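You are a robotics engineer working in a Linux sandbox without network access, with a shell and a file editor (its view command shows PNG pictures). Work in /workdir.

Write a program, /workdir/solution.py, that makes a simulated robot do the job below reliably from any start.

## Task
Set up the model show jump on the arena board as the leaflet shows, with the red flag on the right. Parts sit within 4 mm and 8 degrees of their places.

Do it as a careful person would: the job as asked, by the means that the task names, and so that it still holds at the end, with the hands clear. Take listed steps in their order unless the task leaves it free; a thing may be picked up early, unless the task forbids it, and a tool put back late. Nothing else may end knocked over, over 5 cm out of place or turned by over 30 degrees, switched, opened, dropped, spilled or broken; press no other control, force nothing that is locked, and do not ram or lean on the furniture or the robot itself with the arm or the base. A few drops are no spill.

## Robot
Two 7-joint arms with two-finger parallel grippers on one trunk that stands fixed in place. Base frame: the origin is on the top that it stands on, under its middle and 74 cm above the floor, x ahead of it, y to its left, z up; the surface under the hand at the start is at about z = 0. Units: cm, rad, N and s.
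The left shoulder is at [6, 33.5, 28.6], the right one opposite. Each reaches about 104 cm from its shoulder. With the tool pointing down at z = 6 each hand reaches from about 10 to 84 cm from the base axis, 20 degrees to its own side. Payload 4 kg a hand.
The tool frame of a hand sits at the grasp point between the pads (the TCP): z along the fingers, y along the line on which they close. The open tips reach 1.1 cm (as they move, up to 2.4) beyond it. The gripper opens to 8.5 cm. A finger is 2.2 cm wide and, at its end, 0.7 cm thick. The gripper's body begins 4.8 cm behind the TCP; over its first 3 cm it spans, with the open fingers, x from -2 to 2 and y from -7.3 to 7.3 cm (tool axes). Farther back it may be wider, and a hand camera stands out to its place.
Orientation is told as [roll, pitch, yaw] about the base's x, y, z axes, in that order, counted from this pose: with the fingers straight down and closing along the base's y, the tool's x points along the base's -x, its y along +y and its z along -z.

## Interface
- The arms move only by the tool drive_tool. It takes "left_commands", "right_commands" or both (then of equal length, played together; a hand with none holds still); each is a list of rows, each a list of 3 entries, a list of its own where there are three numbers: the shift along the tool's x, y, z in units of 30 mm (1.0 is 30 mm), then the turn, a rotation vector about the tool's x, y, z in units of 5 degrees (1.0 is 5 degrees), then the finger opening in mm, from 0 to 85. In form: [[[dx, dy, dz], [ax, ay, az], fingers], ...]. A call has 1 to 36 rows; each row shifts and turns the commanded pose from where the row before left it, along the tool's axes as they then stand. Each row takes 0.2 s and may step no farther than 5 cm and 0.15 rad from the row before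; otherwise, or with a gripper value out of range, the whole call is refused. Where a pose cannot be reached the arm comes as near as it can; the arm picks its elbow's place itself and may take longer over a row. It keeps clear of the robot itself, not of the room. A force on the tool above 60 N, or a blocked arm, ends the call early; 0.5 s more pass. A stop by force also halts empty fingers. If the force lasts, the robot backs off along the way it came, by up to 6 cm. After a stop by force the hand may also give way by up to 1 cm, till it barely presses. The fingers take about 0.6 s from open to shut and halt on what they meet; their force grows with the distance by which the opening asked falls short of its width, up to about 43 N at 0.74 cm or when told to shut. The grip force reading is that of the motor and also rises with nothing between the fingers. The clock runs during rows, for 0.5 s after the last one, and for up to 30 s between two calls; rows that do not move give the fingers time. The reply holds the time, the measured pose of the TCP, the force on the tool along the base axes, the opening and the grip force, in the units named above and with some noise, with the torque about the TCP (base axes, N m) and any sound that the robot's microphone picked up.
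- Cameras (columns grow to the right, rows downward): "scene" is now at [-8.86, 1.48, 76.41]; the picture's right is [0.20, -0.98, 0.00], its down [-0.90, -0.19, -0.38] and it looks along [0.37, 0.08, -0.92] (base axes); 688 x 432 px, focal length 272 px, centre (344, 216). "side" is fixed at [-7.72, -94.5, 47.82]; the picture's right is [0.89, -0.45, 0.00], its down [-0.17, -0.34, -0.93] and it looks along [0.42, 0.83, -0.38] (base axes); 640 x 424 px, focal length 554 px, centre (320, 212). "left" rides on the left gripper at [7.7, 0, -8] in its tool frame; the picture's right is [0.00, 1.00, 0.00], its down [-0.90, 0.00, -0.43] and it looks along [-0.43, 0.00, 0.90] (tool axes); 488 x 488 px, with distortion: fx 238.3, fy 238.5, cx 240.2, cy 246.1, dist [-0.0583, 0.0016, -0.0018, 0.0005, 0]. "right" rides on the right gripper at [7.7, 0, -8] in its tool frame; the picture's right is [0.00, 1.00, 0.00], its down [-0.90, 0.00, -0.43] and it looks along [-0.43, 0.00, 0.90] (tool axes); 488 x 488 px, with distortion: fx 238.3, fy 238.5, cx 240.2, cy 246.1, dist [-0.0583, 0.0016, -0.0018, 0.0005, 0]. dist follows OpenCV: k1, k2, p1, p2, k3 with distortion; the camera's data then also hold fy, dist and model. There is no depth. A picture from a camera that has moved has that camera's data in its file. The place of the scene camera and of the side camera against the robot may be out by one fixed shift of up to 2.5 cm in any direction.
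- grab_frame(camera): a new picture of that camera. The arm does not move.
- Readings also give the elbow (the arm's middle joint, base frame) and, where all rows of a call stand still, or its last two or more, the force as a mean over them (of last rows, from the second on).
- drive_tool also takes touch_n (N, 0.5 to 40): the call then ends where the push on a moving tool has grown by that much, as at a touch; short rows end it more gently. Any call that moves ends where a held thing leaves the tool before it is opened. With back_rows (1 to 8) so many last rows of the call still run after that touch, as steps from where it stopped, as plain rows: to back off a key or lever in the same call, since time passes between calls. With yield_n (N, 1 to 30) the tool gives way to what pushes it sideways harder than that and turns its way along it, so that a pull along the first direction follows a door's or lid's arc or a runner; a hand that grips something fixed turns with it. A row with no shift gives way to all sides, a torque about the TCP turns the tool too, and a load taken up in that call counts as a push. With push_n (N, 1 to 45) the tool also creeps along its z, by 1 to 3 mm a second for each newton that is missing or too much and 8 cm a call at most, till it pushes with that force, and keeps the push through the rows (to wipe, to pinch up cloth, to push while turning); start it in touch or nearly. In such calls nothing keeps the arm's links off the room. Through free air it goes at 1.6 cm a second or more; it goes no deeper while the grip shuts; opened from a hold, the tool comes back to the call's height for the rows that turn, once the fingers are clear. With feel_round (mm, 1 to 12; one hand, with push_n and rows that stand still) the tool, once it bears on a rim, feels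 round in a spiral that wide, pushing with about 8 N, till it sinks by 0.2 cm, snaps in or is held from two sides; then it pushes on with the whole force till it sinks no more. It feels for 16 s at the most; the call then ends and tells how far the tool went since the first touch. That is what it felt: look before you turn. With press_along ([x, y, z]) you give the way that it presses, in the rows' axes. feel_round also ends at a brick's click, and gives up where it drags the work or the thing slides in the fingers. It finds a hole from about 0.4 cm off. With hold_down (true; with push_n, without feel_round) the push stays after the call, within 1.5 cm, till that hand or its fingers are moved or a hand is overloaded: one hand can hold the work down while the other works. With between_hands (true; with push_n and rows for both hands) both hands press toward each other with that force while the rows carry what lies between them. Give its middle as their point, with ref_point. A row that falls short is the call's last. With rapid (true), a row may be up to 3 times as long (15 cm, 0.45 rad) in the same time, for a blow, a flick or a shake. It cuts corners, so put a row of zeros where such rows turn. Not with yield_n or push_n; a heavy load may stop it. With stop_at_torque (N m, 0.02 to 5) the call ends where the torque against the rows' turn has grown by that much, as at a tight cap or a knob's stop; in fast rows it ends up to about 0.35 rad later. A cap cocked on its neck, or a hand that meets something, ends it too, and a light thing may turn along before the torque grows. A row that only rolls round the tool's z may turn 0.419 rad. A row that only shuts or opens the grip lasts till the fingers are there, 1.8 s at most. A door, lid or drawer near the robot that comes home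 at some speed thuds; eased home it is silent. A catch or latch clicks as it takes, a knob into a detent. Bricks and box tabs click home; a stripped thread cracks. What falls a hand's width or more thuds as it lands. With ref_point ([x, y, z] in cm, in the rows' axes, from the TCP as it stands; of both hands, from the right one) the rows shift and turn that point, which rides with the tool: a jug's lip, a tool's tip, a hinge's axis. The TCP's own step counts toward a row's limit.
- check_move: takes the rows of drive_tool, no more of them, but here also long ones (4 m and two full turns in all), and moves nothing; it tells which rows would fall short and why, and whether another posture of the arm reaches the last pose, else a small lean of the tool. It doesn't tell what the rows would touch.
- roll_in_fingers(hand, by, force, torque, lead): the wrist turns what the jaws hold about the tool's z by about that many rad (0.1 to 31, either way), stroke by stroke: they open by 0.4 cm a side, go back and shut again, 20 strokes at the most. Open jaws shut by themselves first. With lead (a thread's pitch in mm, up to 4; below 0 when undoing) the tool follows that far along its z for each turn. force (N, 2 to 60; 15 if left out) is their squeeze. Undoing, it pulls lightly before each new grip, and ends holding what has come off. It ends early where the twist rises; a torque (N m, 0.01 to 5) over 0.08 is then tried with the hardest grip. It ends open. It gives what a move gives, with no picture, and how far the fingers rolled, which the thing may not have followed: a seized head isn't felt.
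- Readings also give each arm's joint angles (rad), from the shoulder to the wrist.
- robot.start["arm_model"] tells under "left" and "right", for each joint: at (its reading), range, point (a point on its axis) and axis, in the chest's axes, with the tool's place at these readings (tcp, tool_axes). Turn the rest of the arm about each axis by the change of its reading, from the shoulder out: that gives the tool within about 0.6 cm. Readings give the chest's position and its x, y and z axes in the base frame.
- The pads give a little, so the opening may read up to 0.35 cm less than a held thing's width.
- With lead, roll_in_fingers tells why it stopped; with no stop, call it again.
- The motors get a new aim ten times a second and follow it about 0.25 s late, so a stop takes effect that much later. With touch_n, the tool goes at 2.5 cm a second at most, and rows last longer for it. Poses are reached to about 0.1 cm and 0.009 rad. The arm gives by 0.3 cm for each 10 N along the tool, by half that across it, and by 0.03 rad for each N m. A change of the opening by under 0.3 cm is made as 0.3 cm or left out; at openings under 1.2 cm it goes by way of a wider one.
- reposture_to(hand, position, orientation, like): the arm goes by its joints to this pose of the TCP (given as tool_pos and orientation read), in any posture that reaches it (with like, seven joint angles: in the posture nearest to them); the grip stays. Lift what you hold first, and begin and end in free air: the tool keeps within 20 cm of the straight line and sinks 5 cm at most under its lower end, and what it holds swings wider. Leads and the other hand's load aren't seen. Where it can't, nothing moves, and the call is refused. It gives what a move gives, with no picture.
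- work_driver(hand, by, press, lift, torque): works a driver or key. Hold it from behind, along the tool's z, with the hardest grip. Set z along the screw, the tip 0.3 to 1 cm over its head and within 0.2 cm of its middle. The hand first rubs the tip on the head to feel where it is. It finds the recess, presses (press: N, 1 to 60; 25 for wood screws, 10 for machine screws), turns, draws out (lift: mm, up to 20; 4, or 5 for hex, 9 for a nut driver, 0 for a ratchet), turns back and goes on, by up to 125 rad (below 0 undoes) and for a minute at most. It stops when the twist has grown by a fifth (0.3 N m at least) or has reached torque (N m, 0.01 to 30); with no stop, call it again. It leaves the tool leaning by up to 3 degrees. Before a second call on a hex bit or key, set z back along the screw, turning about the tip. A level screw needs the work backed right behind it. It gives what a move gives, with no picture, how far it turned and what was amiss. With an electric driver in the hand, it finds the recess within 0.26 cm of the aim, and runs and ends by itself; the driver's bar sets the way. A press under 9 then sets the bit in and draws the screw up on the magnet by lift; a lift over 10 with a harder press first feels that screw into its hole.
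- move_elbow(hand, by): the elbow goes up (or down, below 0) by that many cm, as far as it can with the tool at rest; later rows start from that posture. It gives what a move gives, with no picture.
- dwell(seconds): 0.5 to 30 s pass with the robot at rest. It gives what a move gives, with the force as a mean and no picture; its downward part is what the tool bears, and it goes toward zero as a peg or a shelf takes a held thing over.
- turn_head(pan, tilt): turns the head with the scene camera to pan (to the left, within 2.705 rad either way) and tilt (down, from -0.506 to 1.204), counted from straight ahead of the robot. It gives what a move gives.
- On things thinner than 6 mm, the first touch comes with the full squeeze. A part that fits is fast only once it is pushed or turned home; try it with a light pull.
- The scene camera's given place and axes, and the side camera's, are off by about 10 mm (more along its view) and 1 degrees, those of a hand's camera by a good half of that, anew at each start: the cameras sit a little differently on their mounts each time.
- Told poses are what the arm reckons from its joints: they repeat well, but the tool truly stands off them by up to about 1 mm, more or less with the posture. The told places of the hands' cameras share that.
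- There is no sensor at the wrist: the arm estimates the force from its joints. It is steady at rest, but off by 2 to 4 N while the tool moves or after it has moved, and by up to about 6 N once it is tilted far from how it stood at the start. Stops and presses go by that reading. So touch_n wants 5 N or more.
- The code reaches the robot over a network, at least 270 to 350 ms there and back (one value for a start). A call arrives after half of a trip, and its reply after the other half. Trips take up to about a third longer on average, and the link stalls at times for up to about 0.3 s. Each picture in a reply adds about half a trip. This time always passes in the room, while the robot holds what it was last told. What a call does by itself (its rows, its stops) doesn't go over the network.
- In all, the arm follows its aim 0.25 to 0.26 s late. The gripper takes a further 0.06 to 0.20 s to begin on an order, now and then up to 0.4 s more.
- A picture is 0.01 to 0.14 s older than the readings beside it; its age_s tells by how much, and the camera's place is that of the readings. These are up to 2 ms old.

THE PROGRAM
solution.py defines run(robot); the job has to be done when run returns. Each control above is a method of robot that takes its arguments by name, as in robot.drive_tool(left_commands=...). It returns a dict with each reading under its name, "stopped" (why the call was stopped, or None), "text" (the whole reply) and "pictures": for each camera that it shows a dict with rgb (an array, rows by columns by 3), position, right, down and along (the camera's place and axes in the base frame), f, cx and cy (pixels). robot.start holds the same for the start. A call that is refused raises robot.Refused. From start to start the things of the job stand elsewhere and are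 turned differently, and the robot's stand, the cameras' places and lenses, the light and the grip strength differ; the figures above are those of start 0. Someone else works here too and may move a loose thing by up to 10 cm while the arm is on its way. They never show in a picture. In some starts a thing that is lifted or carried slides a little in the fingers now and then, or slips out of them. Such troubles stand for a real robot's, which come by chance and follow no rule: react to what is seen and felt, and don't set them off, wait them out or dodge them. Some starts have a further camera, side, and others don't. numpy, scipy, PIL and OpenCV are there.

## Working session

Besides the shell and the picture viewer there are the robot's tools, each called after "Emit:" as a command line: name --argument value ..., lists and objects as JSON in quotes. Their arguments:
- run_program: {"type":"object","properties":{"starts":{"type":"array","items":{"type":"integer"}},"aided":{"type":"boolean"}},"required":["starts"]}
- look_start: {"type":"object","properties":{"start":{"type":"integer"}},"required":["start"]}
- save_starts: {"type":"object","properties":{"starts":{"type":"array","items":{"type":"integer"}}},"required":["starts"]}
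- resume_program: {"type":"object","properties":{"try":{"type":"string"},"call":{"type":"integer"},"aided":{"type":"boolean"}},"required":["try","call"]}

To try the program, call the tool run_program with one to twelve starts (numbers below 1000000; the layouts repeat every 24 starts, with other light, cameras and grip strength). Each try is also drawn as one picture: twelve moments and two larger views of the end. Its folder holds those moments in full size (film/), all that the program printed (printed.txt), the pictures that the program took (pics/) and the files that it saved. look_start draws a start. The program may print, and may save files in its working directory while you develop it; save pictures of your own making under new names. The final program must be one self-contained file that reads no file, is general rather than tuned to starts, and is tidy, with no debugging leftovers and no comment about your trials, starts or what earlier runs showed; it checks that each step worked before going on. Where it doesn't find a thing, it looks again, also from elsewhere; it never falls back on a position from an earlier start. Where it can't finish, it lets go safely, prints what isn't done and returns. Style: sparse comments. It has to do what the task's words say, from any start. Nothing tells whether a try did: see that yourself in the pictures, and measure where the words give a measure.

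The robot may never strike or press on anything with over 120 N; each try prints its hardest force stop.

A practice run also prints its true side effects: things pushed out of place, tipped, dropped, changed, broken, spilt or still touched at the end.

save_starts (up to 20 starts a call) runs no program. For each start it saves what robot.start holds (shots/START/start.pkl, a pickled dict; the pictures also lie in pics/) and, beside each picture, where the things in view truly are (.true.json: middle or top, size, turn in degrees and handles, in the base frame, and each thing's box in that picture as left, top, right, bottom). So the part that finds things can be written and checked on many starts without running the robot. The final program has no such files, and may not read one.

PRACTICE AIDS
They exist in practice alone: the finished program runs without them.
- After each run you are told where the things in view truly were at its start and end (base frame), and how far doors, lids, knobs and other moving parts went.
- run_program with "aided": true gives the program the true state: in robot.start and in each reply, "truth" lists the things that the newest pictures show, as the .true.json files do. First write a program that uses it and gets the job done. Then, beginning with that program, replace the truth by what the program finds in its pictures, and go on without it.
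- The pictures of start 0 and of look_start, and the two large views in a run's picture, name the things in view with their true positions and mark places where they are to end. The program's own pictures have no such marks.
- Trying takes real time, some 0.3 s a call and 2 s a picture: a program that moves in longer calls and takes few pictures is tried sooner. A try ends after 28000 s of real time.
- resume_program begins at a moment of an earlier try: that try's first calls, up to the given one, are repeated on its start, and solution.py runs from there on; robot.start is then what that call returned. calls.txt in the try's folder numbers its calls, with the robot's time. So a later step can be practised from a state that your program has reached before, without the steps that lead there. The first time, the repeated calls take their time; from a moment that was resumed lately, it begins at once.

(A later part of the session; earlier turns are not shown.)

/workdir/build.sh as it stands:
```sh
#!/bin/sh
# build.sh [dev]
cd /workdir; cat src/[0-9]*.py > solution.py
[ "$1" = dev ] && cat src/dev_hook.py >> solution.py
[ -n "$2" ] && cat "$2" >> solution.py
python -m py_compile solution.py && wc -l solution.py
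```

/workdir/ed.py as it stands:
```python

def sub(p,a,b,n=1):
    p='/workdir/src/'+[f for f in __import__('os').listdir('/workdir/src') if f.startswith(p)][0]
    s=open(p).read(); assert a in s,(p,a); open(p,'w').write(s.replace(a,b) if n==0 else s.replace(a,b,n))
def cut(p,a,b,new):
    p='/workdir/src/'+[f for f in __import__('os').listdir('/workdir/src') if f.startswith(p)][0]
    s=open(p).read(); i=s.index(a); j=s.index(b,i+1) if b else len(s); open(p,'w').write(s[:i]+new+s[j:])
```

```bash
cd /workdir && sed -n 1,75p src/50_spot.py; cat o3.py; echo ----; cat o4.py; echo ---; cat o1.py
```

```text
# ---------------------------------------------------------------- spotting things by colour and shape

def ramp(x, low, high):
    return np.clip((x - low) / (high - low), 0, 1)


def unburnt(rgb, u, v, white_v):
    """The red and blue tints against wood, made good where red, or also green, is overexposed short of white."""
    white_blue = min(255 * np.exp(white_v), 236)
    v = v - np.maximum(v, 0) * ramp(rgb[..., 1], 246, 253) * (1 - ramp(rgb[..., 2], white_blue - 4, white_blue + 8))
    return u + np.maximum(-0.5 * np.maximum(v, 0) - u, 0) * ramp(rgb[..., 0], 246, 253), v


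def colour_maps(view, board=None):
    """How well each pixel fits each of COLOURS, judged against the bench's wood."""
    log = np.log(view.tone + 4)
    u, v, light = log[..., 0] - log[..., 1], log[..., 2] - log[..., 1], log[..., 1]
    wood = (u > 0.08) & (u < 0.42) & (v < -0.2) & (light > 4)
    if not wood.any():
        return np.zeros(wood.shape + (len(COLOURS),), np.float32)
    bench = wood if board is None else wood & ~silhouette(view, board)
    bench = bench if bench.sum() > 2000 else wood
    bench = bench & (v - u < np.percentile((v - u)[bench], 15) + 0.35)
    u, v = unburnt(view.tone, u - np.median(u[bench]), v - np.median(v[bench]), np.median(v[bench]) + 0.38)
    wood |= (view.tone[..., 0] > 250) & (np.abs(v - u) < 0.2)
    near = [cv2.blur(cv2.blur(a.astype(np.float32), (61, 61)), (61, 61)) for a in (light * wood, wood)]
    light = light - (near[0] + 0.02 * np.median(light[wood])) / (near[1] + 0.02)
    grey = v - u
    red = ramp(u + 0.3 * v, 0.09, 0.19) * ramp(u, -0.02, 0.08)
    green = ramp(-u - v, 0.06, 0.2) * ramp(-u, 0.08, 0.18) * ramp(-light, 0, 0.2)
    blue = ramp(grey - 0.3 * light, 0.58, 0.76) * ramp(v, 0.3, 0.45)
    pale = ramp(grey + 0.25 * np.maximum(light, 0), 0.22, 0.36)
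    white = pale * ramp(light, -0.5, -0.2)
    black = ramp(0.4 * ramp(grey, 0.1, 0.4) - light, 0.5, 0.8) * (1 - red) * (1 - green) * (1 - ramp(grey, 0.6, 0.8))
    wood = (1 - red) * (1 - green) * (1 - pale) * (1 - black)
    board = ramp(-cv2.GaussianBlur(u + 0.25 * v, (0, 0), 1.2), 0.015, 0.04)
    return np.dstack([red, green, blue, white, black, wood * board, wood * (1 - board), wood, 1 - wood]).astype('f')


def silhouette(view, solid):
    mask = np.zeros(view.size[::-1], np.uint8)
    lines = place(inv(view.T), box_lines(solid)).reshape(-1, 12, 2, 3)
    t = np.linspace(0, 1, 12)[:, None, None, None]
    points = (lines[:, :, 0] * (1 - t) + lines[:, :, 1] * t).transpose(1, 0, 2, 3).reshape(len(lines), -1, 3)
    for p, uv in zip(points, view.pixels(points)):
        if (p[:, 2] > 0.5).sum() > 2:
            cv2.fillConvexPoly(mask, cv2.convexHull(np.rint(uv[p[:, 2] > 0.5]).astype(np.int32)), 1)
    return mask > 0


def agreement(view, kind, poses, colour=None):
    """For each pose, the pixels that the thing would fill, those in clear view and those of the right colour."""
    chosen = slice(None) if colour is None else kind.colours == colour
    M = (inv(view.T) @ np.reshape(poses, (-1, 4, 4))).astype('f')
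    turn = M[:, :3, :3].transpose(0, 2, 1)
    p = kind.points[chosen] @ turn + M[:, None, :3, 3]
    facing = -(kind.areas[chosen] @ turn * p).sum(2)
    grazing = 0.15 * np.linalg.norm(kind.areas[chosen], axis=1) * p[..., 2]
    area = facing * (facing > grazing) * view.f[0] ** 2 / np.maximum(p[..., 2], 3) ** 3
    uv = view.pixels(p)
    u, v = np.rint(np.clip(uv, 0, view.size - 1)).astype(int).transpose(2, 0, 1)
    clear = area * (view.inside(uv) & view.clear[v, u] & (p[..., 2] > 3))
    return area.sum(1), clear.sum(1), (clear * view.colours[v, u, kind.colours[chosen]]).sum(1)


def colour_share(view, kind, T, blocks):
    """The share of a thing's unhidden surface that has its colours; with little surface it nears a doubtful 0.22."""
    points = place(T, kind.points + 0.03 * unit(kind.areas))
    uv = view.project(points)
    area = np.maximum((unit(view.eye - points) * (kind.areas @ T[:3, :3].T)).sum(1), 0)
    area *= view.inside(uv) & ~blocks.hides(view.eye, points)
    u, v = np.rint(np.clip(uv, 0, view.size - 1)).astype(int).T
    return (area @ view.colours[v, u, kind.colours] + 0.22 * 3) / (area.sum() + 3)
from o1 import *
d,tr=load_start(2002); kin=kin_of(d); w=World()
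v=View(load_pic('runs/045_start2002/pics/001_scene.png')); v.robot=robot_solids(d,kin,'scene').grown(.8)
w.see_room(v); w.board=find_board(v,v.robot,1.5)
views=[];boards=[]
for f in sorted(glob.glob('runs/045_start2002/pics/0[1-9]*left.png')):
    v=hand_view(f); w.prepare(v); t=time.time(); T=find_board(v,v.robot,0.7,w.board)
    print(os.path.basename(f),None if T is None else (T[:3,3].round(2),round(np.degrees(heading(T)),1),round(settle(v,BOARD,T,v.robot,.3)[1],2)),'%.1fs'%(time.time()-t))
    if T is not None: views.append(v); boards.append(T)
m,b=fit_mount(views[:4],boards[:4]); print(m[:3,3],b[:3,3],np.degrees(heading(b)))
pickle.dump((m,b,w.house,w.leaflet),open('v/m2002.pkl','wb'))
----
from snaplib import *
import re,collections
src=open('src_025/50_spot.py').read(); old={**globals()}
exec(src[src.index('def colour_maps'):src.index('def silhouette')],old)
res=collections.defaultdict(list)
for d in sys.argv[1:]:
    start,sns=load_snaps(d); rows=collections.defaultdict(list)
    for sn in sns[9::3]:
        if sn['board'] is None or not sn['truth']: continue
        job,arm,v=restore(start,sn); w=job.world; w.prepare(v,w.placed())
        new=v.colours; was=old['colour_maps'](v,BOARD.solid.at(w.board))
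        for k,T,t in truth_of(sn):
            if k is BOARD: continue
            m=[l for l in w.loose if l.kind is k and apart(l.T,T)<0.6 and not l.doubt]
            if not m: continue
            r=[]
            for c in (was,new):
                v.colours=c; wh,cl,ri=agreement(v,k,m[0].T); r+=[ri[0]/max(cl[0],1),looks_right(v,k,m[0].T,0.25,0.6),clutter(v,k,m[0].T)[1]]
            if cl[0]>max(60,0.6*wh[0]): rows[k.name].append(r); res[k.name].append(r)
    a=np.vstack(list(rows.values())); print(d[5:],len(a),'share %.3f->%.3f ok %.3f->%.3f busy %.3f->%.3f'%tuple(a.mean(0)[[0,3,1,4,2,5]]),'worst change %.2f'%(a[:,3]-a[:,0]).min(),flush=True)
for k,a in res.items():
    a=np.array(a); print(k,len(a),'share %.3f->%.3f ok %.3f->%.3f busy %.3f->%.3f'%tuple(a.mean(0)[[0,3,1,4,2,5]]),'worst change %.2f'%(a[:,3]-a[:,0]).min())
---
from snaplib import *
import os
def load_pic(f):
    j=json.load(open(f[:-3]+'json')); j['rgb']=cv2.imread(f)[...,::-1]; return j
def hand_view(f):
    v=View(load_pic(f)); 
    R=np.column_stack([[0,1,0],[-0.9,0,-0.43],[-0.43,0,0.9]]); M=pose(CAMERA_AT,Rotation.from_matrix(R).as_matrix())
    v.tool=v.told@inv(M); v.robot=join([TRUNK.grown(.8),(finger_solid(8.5).grown(.2)+PALM).at(v.tool)]); v.slop=0; return v
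if __name__=='__main__':
    d,tr=load_start(2002); kin=kin_of(d); w=World()
    v=View(load_pic('runs/045_start2002/pics/001_scene.png')); v.robot=robot_solids(d,kin,'scene').grown(.8)
    w.see_room(v); w.board=find_board(v,v.robot,1.5); print('scene board',w.board[:3,3],np.degrees(heading(w.board)))
    ims=[]
    for f in sorted(glob.glob('runs/045_start2002/pics/0[1-9]*left.png'))[:12]:
        v=hand_view(f); w.prepare(v); T=find_board(v,v.robot,0.7,w.board)
        s=[settle(v,BOARD,w.board@S,v.robot,1.5,0.004+0.008*.7,.7)[1] for S in QUARTERS[::2]]
        print(os.path.basename(f),None if T is None else (T[:3,3],np.degrees(heading(T))),np.round(s,2),'clipped R,G,B',(v.rgb>=250).mean((0,1)).round(2))
        ims+=[draw(rgb_im(v),v,[(BOARD,w.board)],(255,0,255)),maps_im(v)]
    sheet(ims[:12],4)
```

```bash
cd /workdir && export OMP_NUM_THREADS=1 && python - <<'E'
from ed import *
sub('50','white_blue = min(255 * np.exp(white_v), 236)','white_blue = min(255 * np.exp(white_v) - 4, 228)')
E
./build.sh dev && python o3.py && python o1.py
```

```text
2616 solution.py
016_left.png (array([32.73, 23.24, -1.17]), np.float64(-91.9), np.float32(0.8)) 0.5s
019_left.png (array([32.8 , 22.68, -1.14]), np.float64(-91.8), np.float32(0.84)) 5.6s
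021_left.png (array([32.95, 22.69, -1.21]), np.float64(-91.8), np.float32(0.89)) 5.4s
024_left.png (array([33.1 , 22.73, -1.19]), np.float64(-91.9), np.float32(0.98)) 5.1s
029_left.png (array([33.18, 22.86, -1.15]), np.float64(-91.8), np.float32(0.99)) 5.5s
033_left.png (array([33.  , 23.11, -1.16]), np.float64(-91.8), np.float32(0.98)) 5.5s
036_left.png (array([32.88, 23.21, -1.19]), np.float64(-91.9), np.float32(0.87)) 6.0s
038_left.png (array([32.57, 23.2 , -1.09]), np.float64(-91.8), np.float32(0.76)) 5.4s
041_left.png (array([32.75, 23.24, -1.16]), np.float64(-91.9), np.float32(0.83)) 0.5s
044_left.png (array([32.88, 22.65, -1.21]), np.float64(-91.8), np.float32(0.86)) 0.4s
046_left.png (array([32.57, 22.97, -1.18]), np.float64(-91.8), np.float32(0.74)) 5.8s
049_left.png (array([32.65, 22.82, -1.14]), np.float64(-91.8), np.float32(0.81)) 5.3s
052_left.png (array([32.72, 22.72, -1.13]), np.float64(-91.8), np.float32(0.81)) 5.5s
054_left.png (array([33.02, 22.68, -1.21]), np.float64(-91.8), np.float32(0.96)) 5.3s
058_left.png (array([33.02, 22.93, -1.17]), np.float64(-91.8), np.float32(0.99)) 0.4s
061_left.png (array([32.92, 23.24, -1.16]), np.float64(-91.9), np.float32(0.92)) 5.3s
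063_left.png (array([32.79, 23.23, -1.16]), np.float64(-91.9), np.float32(0.83)) 5.5s
066_left.png (array([32.8 , 22.71, -1.13]), np.float64(-91.8), np.float32(0.87)) 5.4s
068_left.png (array([32.62, 22.85, -1.15]), np.float64(-91.8), np.float32(0.82)) 4.7s
071_left.png (array([32.46, 22.98, -1.13]), np.float64(-91.8), np.float32(0.73)) 0.5s
073_left.png (array([32.97, 22.68, -1.18]), np.float64(-91.8), np.float32(0.92)) 5.2s
078_left.png (array([33.15, 22.9 , -1.14]), np.float64(-91.8), np.float32(0.99)) 5.0s
081_left.png (array([32.74, 23.22, -1.09]), np.float64(-91.9), np.float32(0.72)) 7.0s
084_left.png (array([33.11, 22.76, -1.19]), np.float64(-91.8), np.float32(0.98)) 5.7s
[ 0.097  0.178 -1.197] [32.8   22.948  0.   ] -92.45709551951673
scene board [31.609 24.61   3.61 ] -92.48151505265513
016_left.png (array([32.73 , 23.244, -1.169]), np.float64(-91.86473033305452)) [0.19 0.17] clipped R,G,B [0.62 0.2  0.03]
019_left.png (array([32.799, 22.679, -1.144]), np.float64(-91.79571131627536)) [0.3  0.26] clipped R,G,B [0.57 0.24 0.03]
021_left.png (array([32.951, 22.688, -1.214]), np.float64(-91.8269733172935)) [0.22 0.2 ] clipped R,G,B [0.57 0.2  0.01]
024_left.png (array([33.105, 22.728, -1.186]), np.float64(-91.86649255926005)) [0.22 0.11] clipped R,G,B [0.63 0.25 0.04]
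029_left.png (array([33.181, 22.864, -1.153]), np.float64(-91.80128435144455)) [0.31 0.13] clipped R,G,B [0.6  0.17 0.01]
033_left.png (array([33.003, 23.115, -1.165]), np.float64(-91.83634435237764)) [0.15 0.14] clipped R,G,B [0.68 0.33 0.02]
036_left.png (array([32.884, 23.211, -1.186]), np.float64(-91.87777631916455)) [0.19 0.2 ] clipped R,G,B [0.57 0.17 0.01]
038_left.png (array([32.566, 23.197, -1.092]), np.float64(-91.83246496506527)) [0.11 0.12] clipped R,G,B [0.5  0.08 0.  ]
041_left.png (array([32.754, 23.241, -1.156]), np.float64(-91.87550034911331)) [0.2  0.18] clipped R,G,B [0.63 0.23 0.03]
044_left.png (array([32.881, 22.654, -1.212]), np.float64(-91.8406788783094)) [0.28 0.22] clipped R,G,B [0.6  0.3  0.05]
046_left.png (array([32.567, 22.966, -1.179]), np.float64(-91.75471766344891)) [0.12 0.09] clipped R,G,B [0.58 0.16 0.03]
049_left.png (array([32.647, 22.815, -1.141]), np.float64(-91.76865043821236)) [0.11 0.11] clipped R,G,B [0.59 0.22 0.03]
```

```bash
cd /workdir && export OMP_NUM_THREADS=1 && ls runs | tail -40 | tr '\n' ' '
```

```text
039_start1307 040_start1307 041_start1307 042_start1310 043_start1400 043_start1401 043_start1402 043_start1403 043_start1404 043_start1405 043_start1406 043_start1407 043_start1408 043_start1409 043_start1410 043_start1411 044_start1500 044_start1501 044_start1502 044_start1503 044_start1504 044_start1505 044_start1506 044_start1507 044_start1508 044_start1509 044_start1510 044_start1511 045_start2000 045_start2001 045_start2002 045_start2003 045_start2004 045_start2005 045_start2006 045_start2007 045_start2008 045_start2009 045_start2010 045_start2011 
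```

View /workdir/v/a.png

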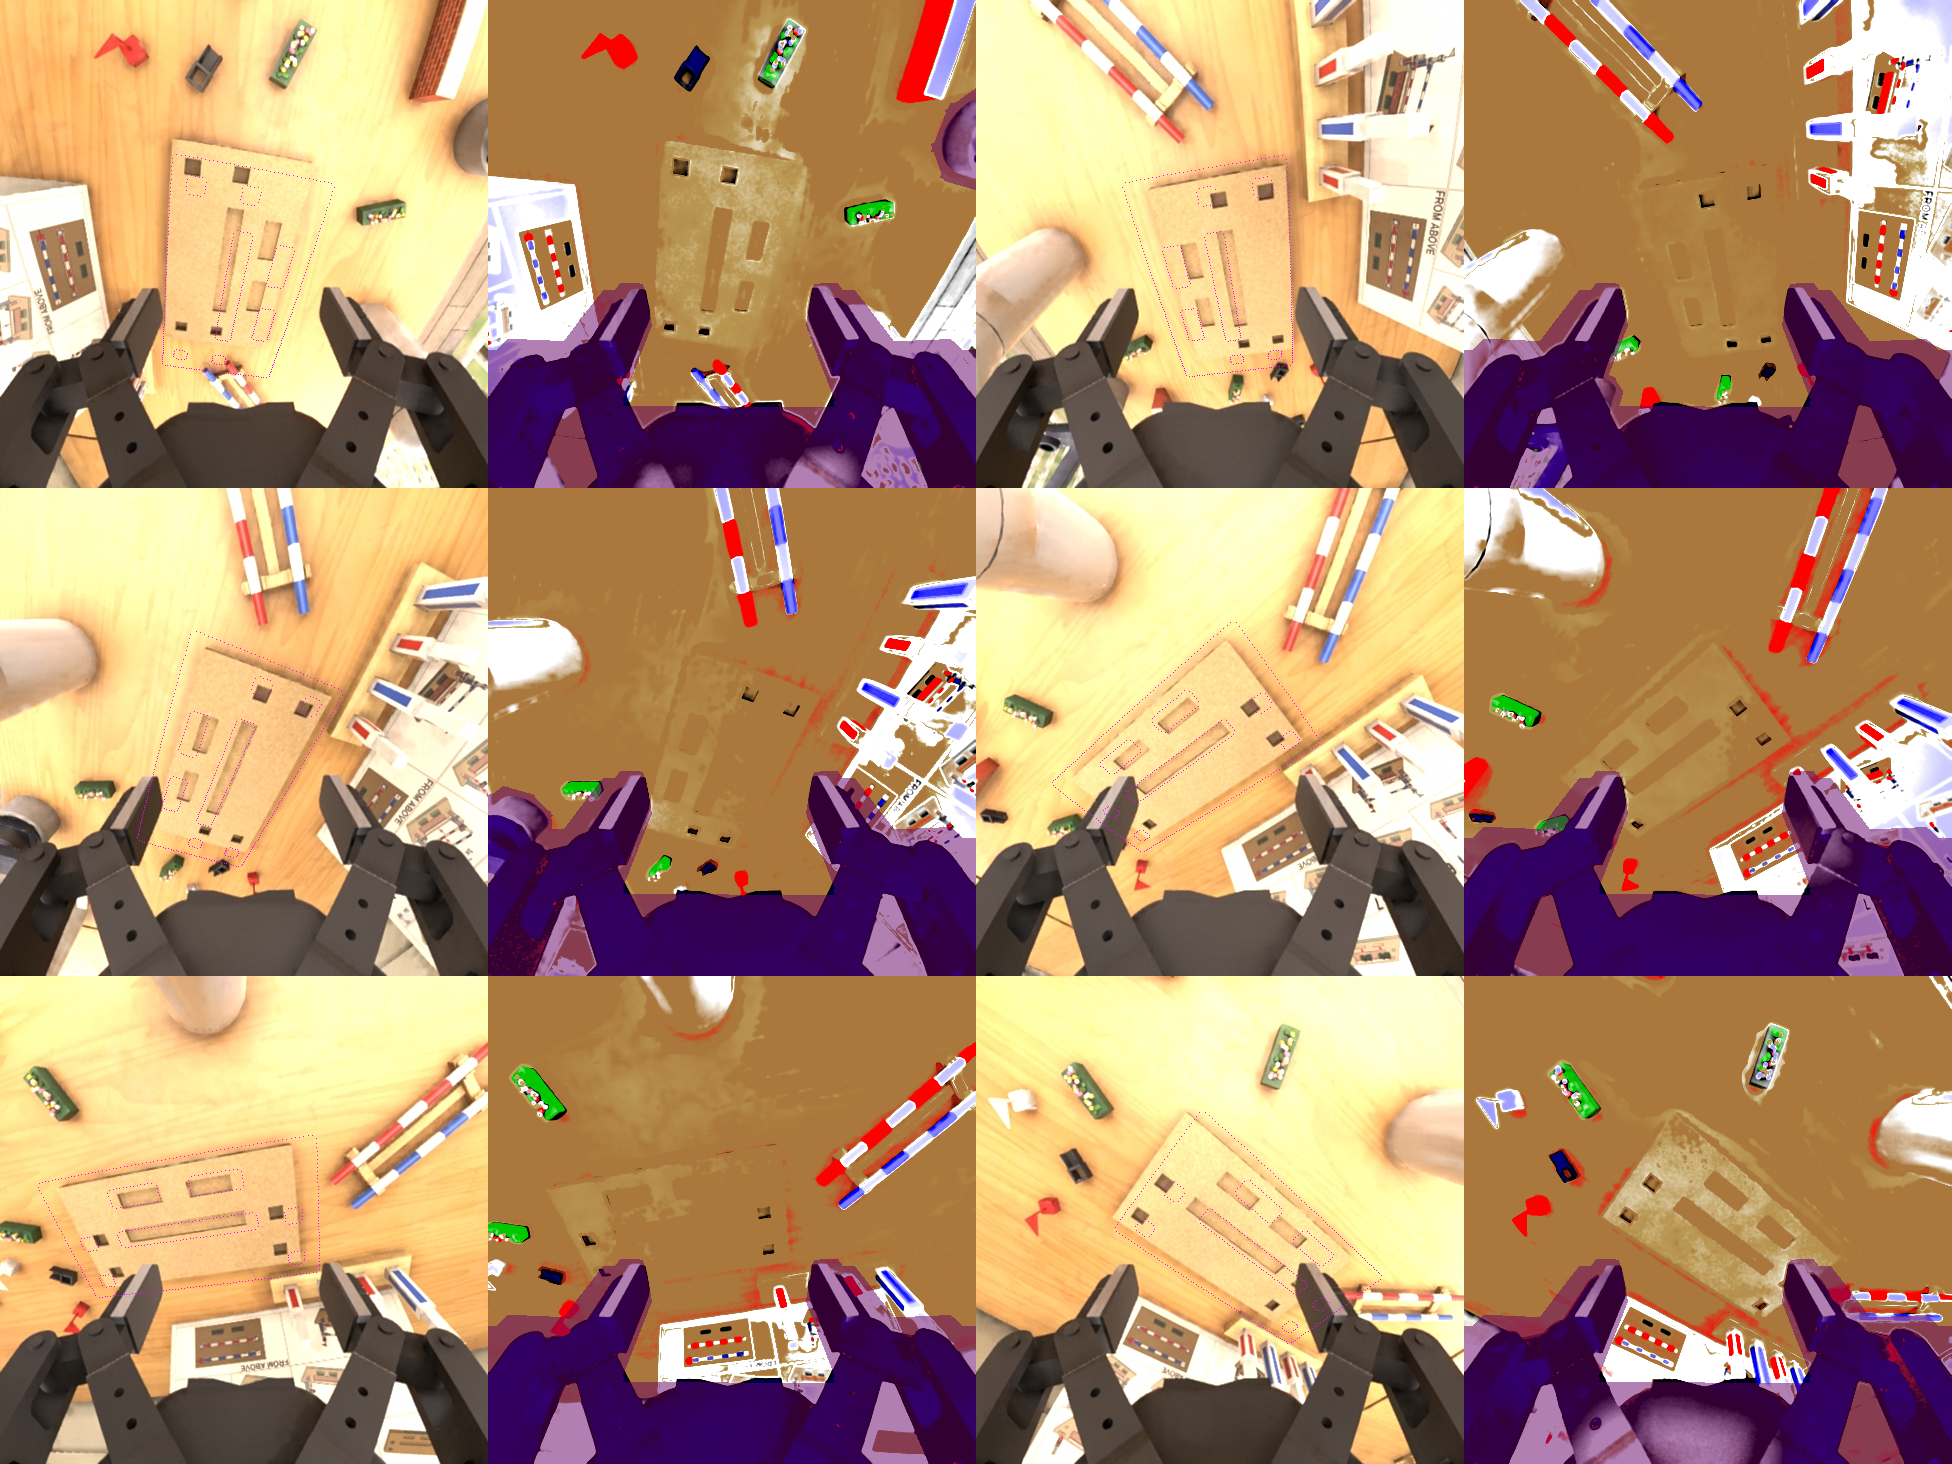

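```bash
cd /workdir && export OMP_NUM_THREADS=1 && time python o4.py runs/044_start150[0-5]
```

```text
044_start1500 48 share 0.931->0.931 ok 0.979->0.979 busy 0.062->0.062 worst change -0.00
044_start1501 39 share 0.905->0.907 ok 0.949->0.949 busy 0.071->0.052 worst change -0.00
044_start1502 63 share 0.914->0.914 ok 0.952->0.952 busy 0.028->0.028 worst change -0.00
044_start1503 59 share 0.937->0.937 ok 0.949->0.949 busy 0.039->0.038 worst change -0.00
044_start1504 91 share 0.932->0.932 ok 0.978->0.978 busy 0.013->0.013 worst change 0.00
044_start1505 67 share 0.939->0.936 ok 1.000->1.000 busy 0.036->0.027 worst change -0.08
cup 175 share 0.922->0.922 ok 0.994->0.994 busy 0.009->0.006 worst change -0.00
planter 16 share 0.911->0.911 ok 1.000->1.000 busy 0.034->0.032 worst change 0.00
red pole 29 share 0.954->0.951 ok 1.000->1.000 busy 0.073->0.062 worst change -0.06
blue pole 37 share 0.973->0.973 ok 1.000->1.000 busy 0.066->0.060 worst change -0.01
short standard 17 share 0.800->0.800 ok 0.647->0.647 busy 0.244->0.240 worst change -0.00
tall standard 24 share 0.946->0.945 ok 0.917->0.917 busy 0.071->0.069 worst change -0.02
white flag 44 share 0.907->0.905 ok 0.955->0.955 busy 0.013->0.013 worst change -0.08
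red flag 22 share 0.991->0.991 ok 1.000->1.000 busy 0.009->0.009 worst change 0.00
wall 3 share 0.990->0.990 ok 1.000->1.000 busy 0.026->0.026 worst change 0.00
real	0m30.048s
user	0m29.778s
sys	0m0.225s
```

```bash
cd /workdir && cp -r src src_026 && ./build.sh dev && cat src/dev_hook.py
```

```text
2616 solution.py


# ---- development only: records every picture with the program's state, and logs the calls
import pickle, sys, time, traceback
np.set_printoptions(precision=3, suppress=True, linewidth=200)
LOG, SNAP = open('log.txt', 'w'), open('snaps.pkl', 'wb')
STATE = SimpleNamespace(job=None, clock=0.0, calls=0, pics=0, reply=None)
MAX_CLOCK = 2600
def note(*a):
    print('%d/%.0fs' % (STATE.calls, STATE.clock), *a, file=LOG, flush=True)
def brief(T):
    return '%s y%.1f t%.1f' % (T[:3, 3].round(2), np.degrees(heading(T)), np.degrees(np.arccos(min(1, abs(T[2, 2])))))
def snapshot(job):
    w = job.world
    return dict(board=w.board, house=w.house, leaflet=w.leaflet, stands=[(s.c, s.R, s.h) for s in w.stands], unseen=w.unseen,
                loose=[(t.kind.name, t.T, t.error, t.doubt) for t in w.loose], leads=[t.lead for t in w.loose], rough=[t.rough for t in w.loose], filled=[s.name for s in w.slots if s.filled],
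                fallen=[k.name for k in w.fallen], scene_mount=job.scene_mount, margin=job.margin, busy=job.busy and job.busy.name,
                arms={a.name: dict(tool=a.tool, aim=a.aim, q=a.q, width=a.width, opening=a.opening, mount=a.mount, hold=a.hold,
                                   load=a.load and a.load.kind.name) for a in job.arms})
class Recorder:
    def __init__(s, robot):
        s.robot, s.start, s.Refused = robot, robot.start, robot.Refused
    def __getattr__(s, name):
        def call(**kw):
            try:
                r = getattr(s.robot, name)(**kw)
            except s.Refused as e:
                note(name, 'REFUSED', e); raise
            if r.get('clock', 0) > MAX_CLOCK: raise SystemExit('dev cap')
            STATE.calls += 1; STATE.clock = r.get('clock', STATE.clock)
            where = [f.name for f in traceback.extract_stack()[-9:-1] if f.name not in ('call', 'drive', 'look', 'wrapped', 'run', 'build', 'plain_run')]
            if name == 'grab_frame':
                pic = dict(r['pictures'][kw['camera']]); pic['rgb'] = cv2.imencode('.png', pic['rgb'])[1]
                pickle.dump(dict(snapshot(STATE.job), where=where, cam=kw['camera'], pic=pic, truth=r.get('truth'), call=STATE.calls), SNAP); SNAP.flush()
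                note('PIC', STATE.pics, kw['camera'], '>'.join(where[-3:])); STATE.pics += 1
            elif name != 'turn_head':
                h = kw.get('hand') or ('left' if 'left_commands' in kw else 'right')
                T = pose(r[h + '_tool_pos'], Rotation.from_euler('xyz', r[h + '_orientation']).as_matrix() @ DOWN)
                a = STATE.job.arms[h == 'right']
                extra = r['text'] if 'feel_round' in kw or (r['stopped'] and 'as much as was asked' not in r['stopped']) or 'short' in r['text'] or 'sound' in r['text'] else ''
                note('   ', name[:5], h[0], '>'.join(where[-2:]), len(kw.get(h + '_commands', [])), brief(T), 'err', (T - a.aim)[:3, 3].round(2), '%.2f' % np.degrees(angle(T, a.aim)),
                     'w', r[h + '_grip_width'], 'F', r[h + '_contact_force'], 'q', np.round(r[h + '_joint angles'], 1), 'TOUCH' if r['stopped'] else '', ' | '.join(l for l in extra.split('\n') if not l.startswith(('left_', 'right_', 'chest', 'head', 'clock')))[:700])
            return r
        return call
def logged(owner, name, tell):
    f = owner[name] if isinstance(owner, dict) else getattr(owner, name)
    def wrapped(*a, **k):
        t = time.process_time(); r = f(*a, **k)
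        note(name, tell(r, *a), '(%.1fs)' % (time.process_time() - t)); return r
    owner.__setitem__(name, wrapped) if isinstance(owner, dict) else setattr(owner, name, wrapped)
logged(Job, 'push_clear', lambda r, j, t: (r, t.kind.name, brief(t.T)))
logged(Job, 'choose', lambda p, *a: p and (p.thing.kind.name, brief(p.thing.T), p.arm.name, 'w', p.grasp.width, brief(p.grasp.tool), getattr(p.goal, 'name', 'STAGE'), 'cost %.1f' % p.cost))
logged(World, 'observe', lambda r, w, v: ('lack', [k.name for k in w.lacking()], [(t.kind.name, brief(t.T), float(round(t.error, 2)), 'DOUBT' if t.doubt else float(round(t.lead, 2))) for t in w.loose if t.view is v or t.doubt]))
logged(World, 'see_board', lambda T, *a: None if T is None else brief(T))
logged(World, 'see_slot', lambda r, w, v, b, s: (s.name, r))
logged(Job, 'standing_off', lambda r, *a: 'above %.2f beside %.2f' % r)
logged(Job, 'sight_slot', lambda T, j, p: (brief(T), 'off', (place(p.arm.tool @ p.arm.hold, (0, 0, 0)) - place(T @ p.arm.hold, (0, 0, 0))).round(2).tolist()))
logged(globals(), 'see_load', lambda r, v, arm, *a: ('score %.2f' % r[1], 'moved', (r[0] - arm.hold)[:3, 3].round(2).tolist(), np.degrees(rotvec(r[0][:3, :3] @ arm.hold[:3, :3].T)).round(1).tolist()))
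logged(globals(), 'fit_mount', lambda r, *a: (r[0][:3, 3], np.degrees(rotvec(r[0][:3, :3])), brief(r[1])))
logged(globals(), 'find_board', lambda T, *a: None if T is None else brief(T))
logged(globals(), 'triangulate', lambda r, views, k, *a: (k.name, brief(r[0]), 'up %.2f' % r[0][2, 2], np.round(r[1].astype(float), 2).tolist(), 'lead %.2f' % r[2]))
logged(globals(), 'likeness', lambda r, *a: len(r.points))
plain_fit_hold = fit_hold
def fit_hold(view, arm, hold, shapes, blocks):
    r = plain_fit_hold(view, arm, hold, shapes, blocks)
    if len(shapes) == 1: note('grip fit %.2f' % r[1], 'moved', (r[0] - hold)[:3, 3].round(2), np.degrees(rotvec(r[0][:3, :3] @ hold[:3, :3].T)).round(1))
    return r
plain_init, plain_run, plain_print = Job.__init__, run, print
def init(self, robot):
    STATE.job = self; plain_init(self, robot)
Job.__init__ = init
def print(*a, **k):
    if not k: plain_print('%d/%.0fs' % (STATE.calls, STATE.clock), *a, file=LOG, flush=True)
    plain_print(*a, **k)
def run(robot):
    t = time.time()
    pickle.dump({k: v for k, v in robot.start.items() if k != 'pictures'}, SNAP)
    plain_run(Recorder(robot))
    print('sim %.0f s, real %.0f s, %d pictures' % (STATE.clock, time.time() - t, STATE.pics))
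```

Emit:
run_program --starts '[2002]' --aided true

```text
start 2002: the program ran to its end; ended at 809 s after 327 calls; force stops 0; side effects: none; picture: runs/047_start2002/film.png
truly, at the start (base frame, cm): arena board middle [32.8, 23.0, 0.9], turned -92.0 degrees; short standard middle [47.7, 48.0, 6.6], turned -90.0 degrees; jump cup middle [40.5, -21.8, 0.8], turned -160.0 degrees; short standard middle [47.6, 36.8, 6.6], turned -90.0 degrees; jump cup middle [37.9, -1.6, 0.8], turned -121.0 degrees; red striped pole middle [23.8, 54.9, 1.8], turned -57.0 degrees; tall standard middle [47.7, 53.6, 8.6], turned -90.0 degrees; jump cup middle [38.3, -28.0, 0.8], turned 58.0 degrees; tall standard middle [47.6, 42.4, 8.6], turned -90.0 degrees; jump cup middle [17.7, -14.5, 0.8], turned 42.0 degrees; blue striped pole middle [28.0, 57.6, 1.8], turned -57.0 degrees; brick wall middle [11.8, -11.2, 2.5], turned 89.0 degrees; flower planter middle [28.4, -4.0, 1.6], turned 69.0 degrees; white flag middle [35.0, -10.0, 3.0], turned 45.0 degrees; flower planter middle [12.1, 12.0, 1.6], turned -160.0 degrees; red flag middle [46.7, -1.9, 3.0], turned 36.0 degrees
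truly, at the end (base frame, cm): arena board middle [32.9, 22.9, 0.9], turned -92.0 degrees; short standard middle [32.4, 9.4, 6.7], turned -93.0 degrees; jump cup middle [39.5, 35.1, 11.9], turned -92.0 degrees; short standard middle [33.4, 36.4, 6.7], turned 178.0 degrees; jump cup middle [32.4, 10.5, 8.9], turned 87.0 degrees; red striped pole middle [32.9, 22.9, 9.1], turned -92.0 degrees; tall standard middle [38.6, 9.2, 8.7], turned -92.0 degrees; jump cup middle [33.4, 35.3, 8.9], turned -92.0 degrees; tall standard middle [39.5, 36.1, 8.7], turned -92.0 degrees; jump cup middle [38.6, 10.2, 11.9], turned 88.0 degrees; blue striped pole middle [39.1, 22.7, 12.1], turned -92.0 degrees; brick wall middle [32.9, 22.9, 3.8], turned -92.0 degrees; flower planter middle [27.5, 28.1, 2.9], turned 88.0 degrees; white flag middle [39.6, 37.1, 18.4], turned 88.0 degrees; flower planter middle [27.2, 18.1, 2.9], turned -92.0 degrees; red flag middle [38.6, 8.2, 18.4], turned -92.0 degrees
The jump is set up.
sim 808 s, real 598 s, 106 pictures
```

View /workdir/runs/047_start2002/film.png

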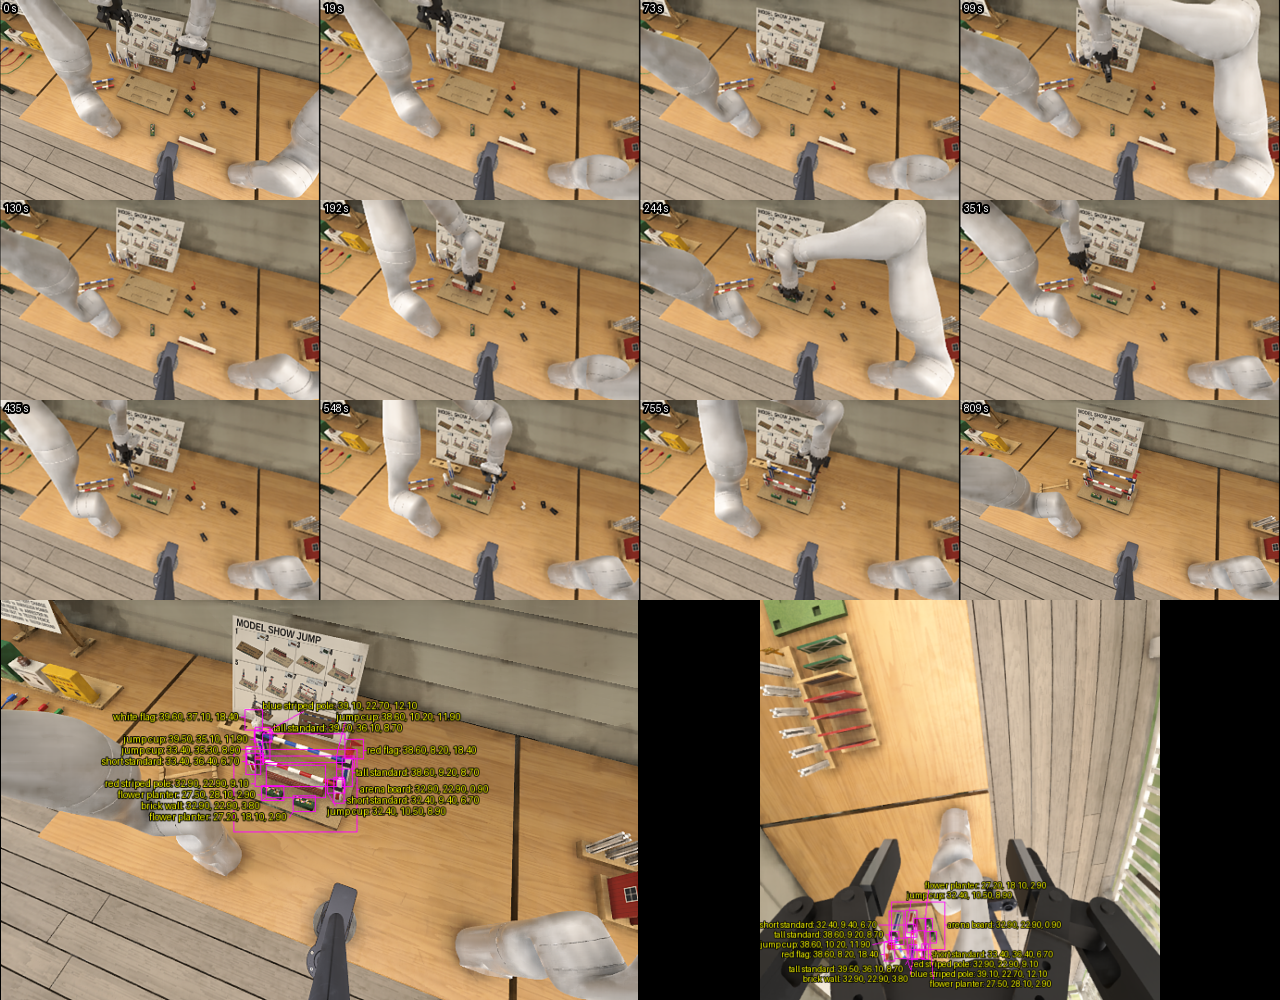

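```bash
cd /workdir && export OMP_NUM_THREADS=1 && python sm.py 047 | head -80; ./build.sh; cp solution.py v/sol_026.py; md5sum solution.py; grep -n "open(\|pickle\|truth\|import " solution.py; grep -c "#" solution.py
```

```text
== 047_start2002
54/171s wall l w2.2 t0> 0.0 looks12 g0.93 g0.93 g0.92 g0.93/154 [0.10 0.05] | low 0.46 
78/228s planter r w6.0 t0> -0.5 g0.72 g0.74 g0.72/252 [-0.01 0.09] | low 0.63 
95/261s planter r w6.0 t0> 0.2 g0.75 g0.80 g0.76/250 [0.57 0.07] [0.43 0.07] FEEL [0.04 0.24] | low 0.70 
120/334s short standard l w1.4 t0> -0.6 [0.03 0.04] | low 0.83 
137/370s short standard l w1.4 t0> -0.3 [0.06 0.08] | low 0.98 
154/408s tall standard l w1.4 t0> -0.6 g0.87 g0.87 g0.88 g0.87/173 [0.01 0.01] | low 0.80 
171/442s tall standard l w1.4 t0> -0.2 g0.84 g0.84 g0.84 g0.84/170 [-0.01 0.03] | low 0.81 
188/480s cup l w4.29 t0> -0.5 g0.67 g0.67 g0.67/149 [-0.05 0.12] | low 0.63 
205/520s cup l w4.29 t0> -0.4 g0.73 g0.72 g0.71/180 [0.03 0.05] | low 0.65 
222/559s cup l w4.29 t0> 0.5 g0.74 g0.73 g0.74/195 [0.00 0.06] | low 0.66 
239/604s cup l w4.29 t12> 1.2 g0.68 g0.70 g0.68/169 [0.03 0.03] | low 0.65 
257/649s red pole l w1.2 t0> 0.0 g0.97 g0.96 g0.92 g0.97/235 [0.10 0.03] | low 0.73 
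274/687s blue pole l w1.2 t0> -0.2 g0.89 g0.94 g0.89 g0.89/240 [0.10 0.09] | low 0.76 
291/724s red flag l w2.09 t0> -0.5 g0.93 g0.91 g0.93/149 [-0.07 0.07] | low 0.79 
309/765s white flag l w2.09 t0> -0.2 g0.92 g0.92 g0.64/179 [0.05 0.06] | low 0.63 
    327/808s The jump is set up.
    327/808s sim 808 s, real 598 s, 106 pictures
2537 solution.py
8c8f70ea70f982de022e1cedcc11e1f3  solution.py
2:import itertools
3:from contextlib import suppress
4:from functools import cache, partial
5:from types import SimpleNamespace
7:import cv2
8:import numpy as np
9:from scipy.optimize import least_squares
10:from scipy.spatial.transform import Rotation
1707:                self.reopen(points[seen], thing.T[:3, 3], 6)
1745:    def reopen(self, points, near, radius):
1751:        self.reopen(bench_grid(5), self.lost[kind], radius)
15
```

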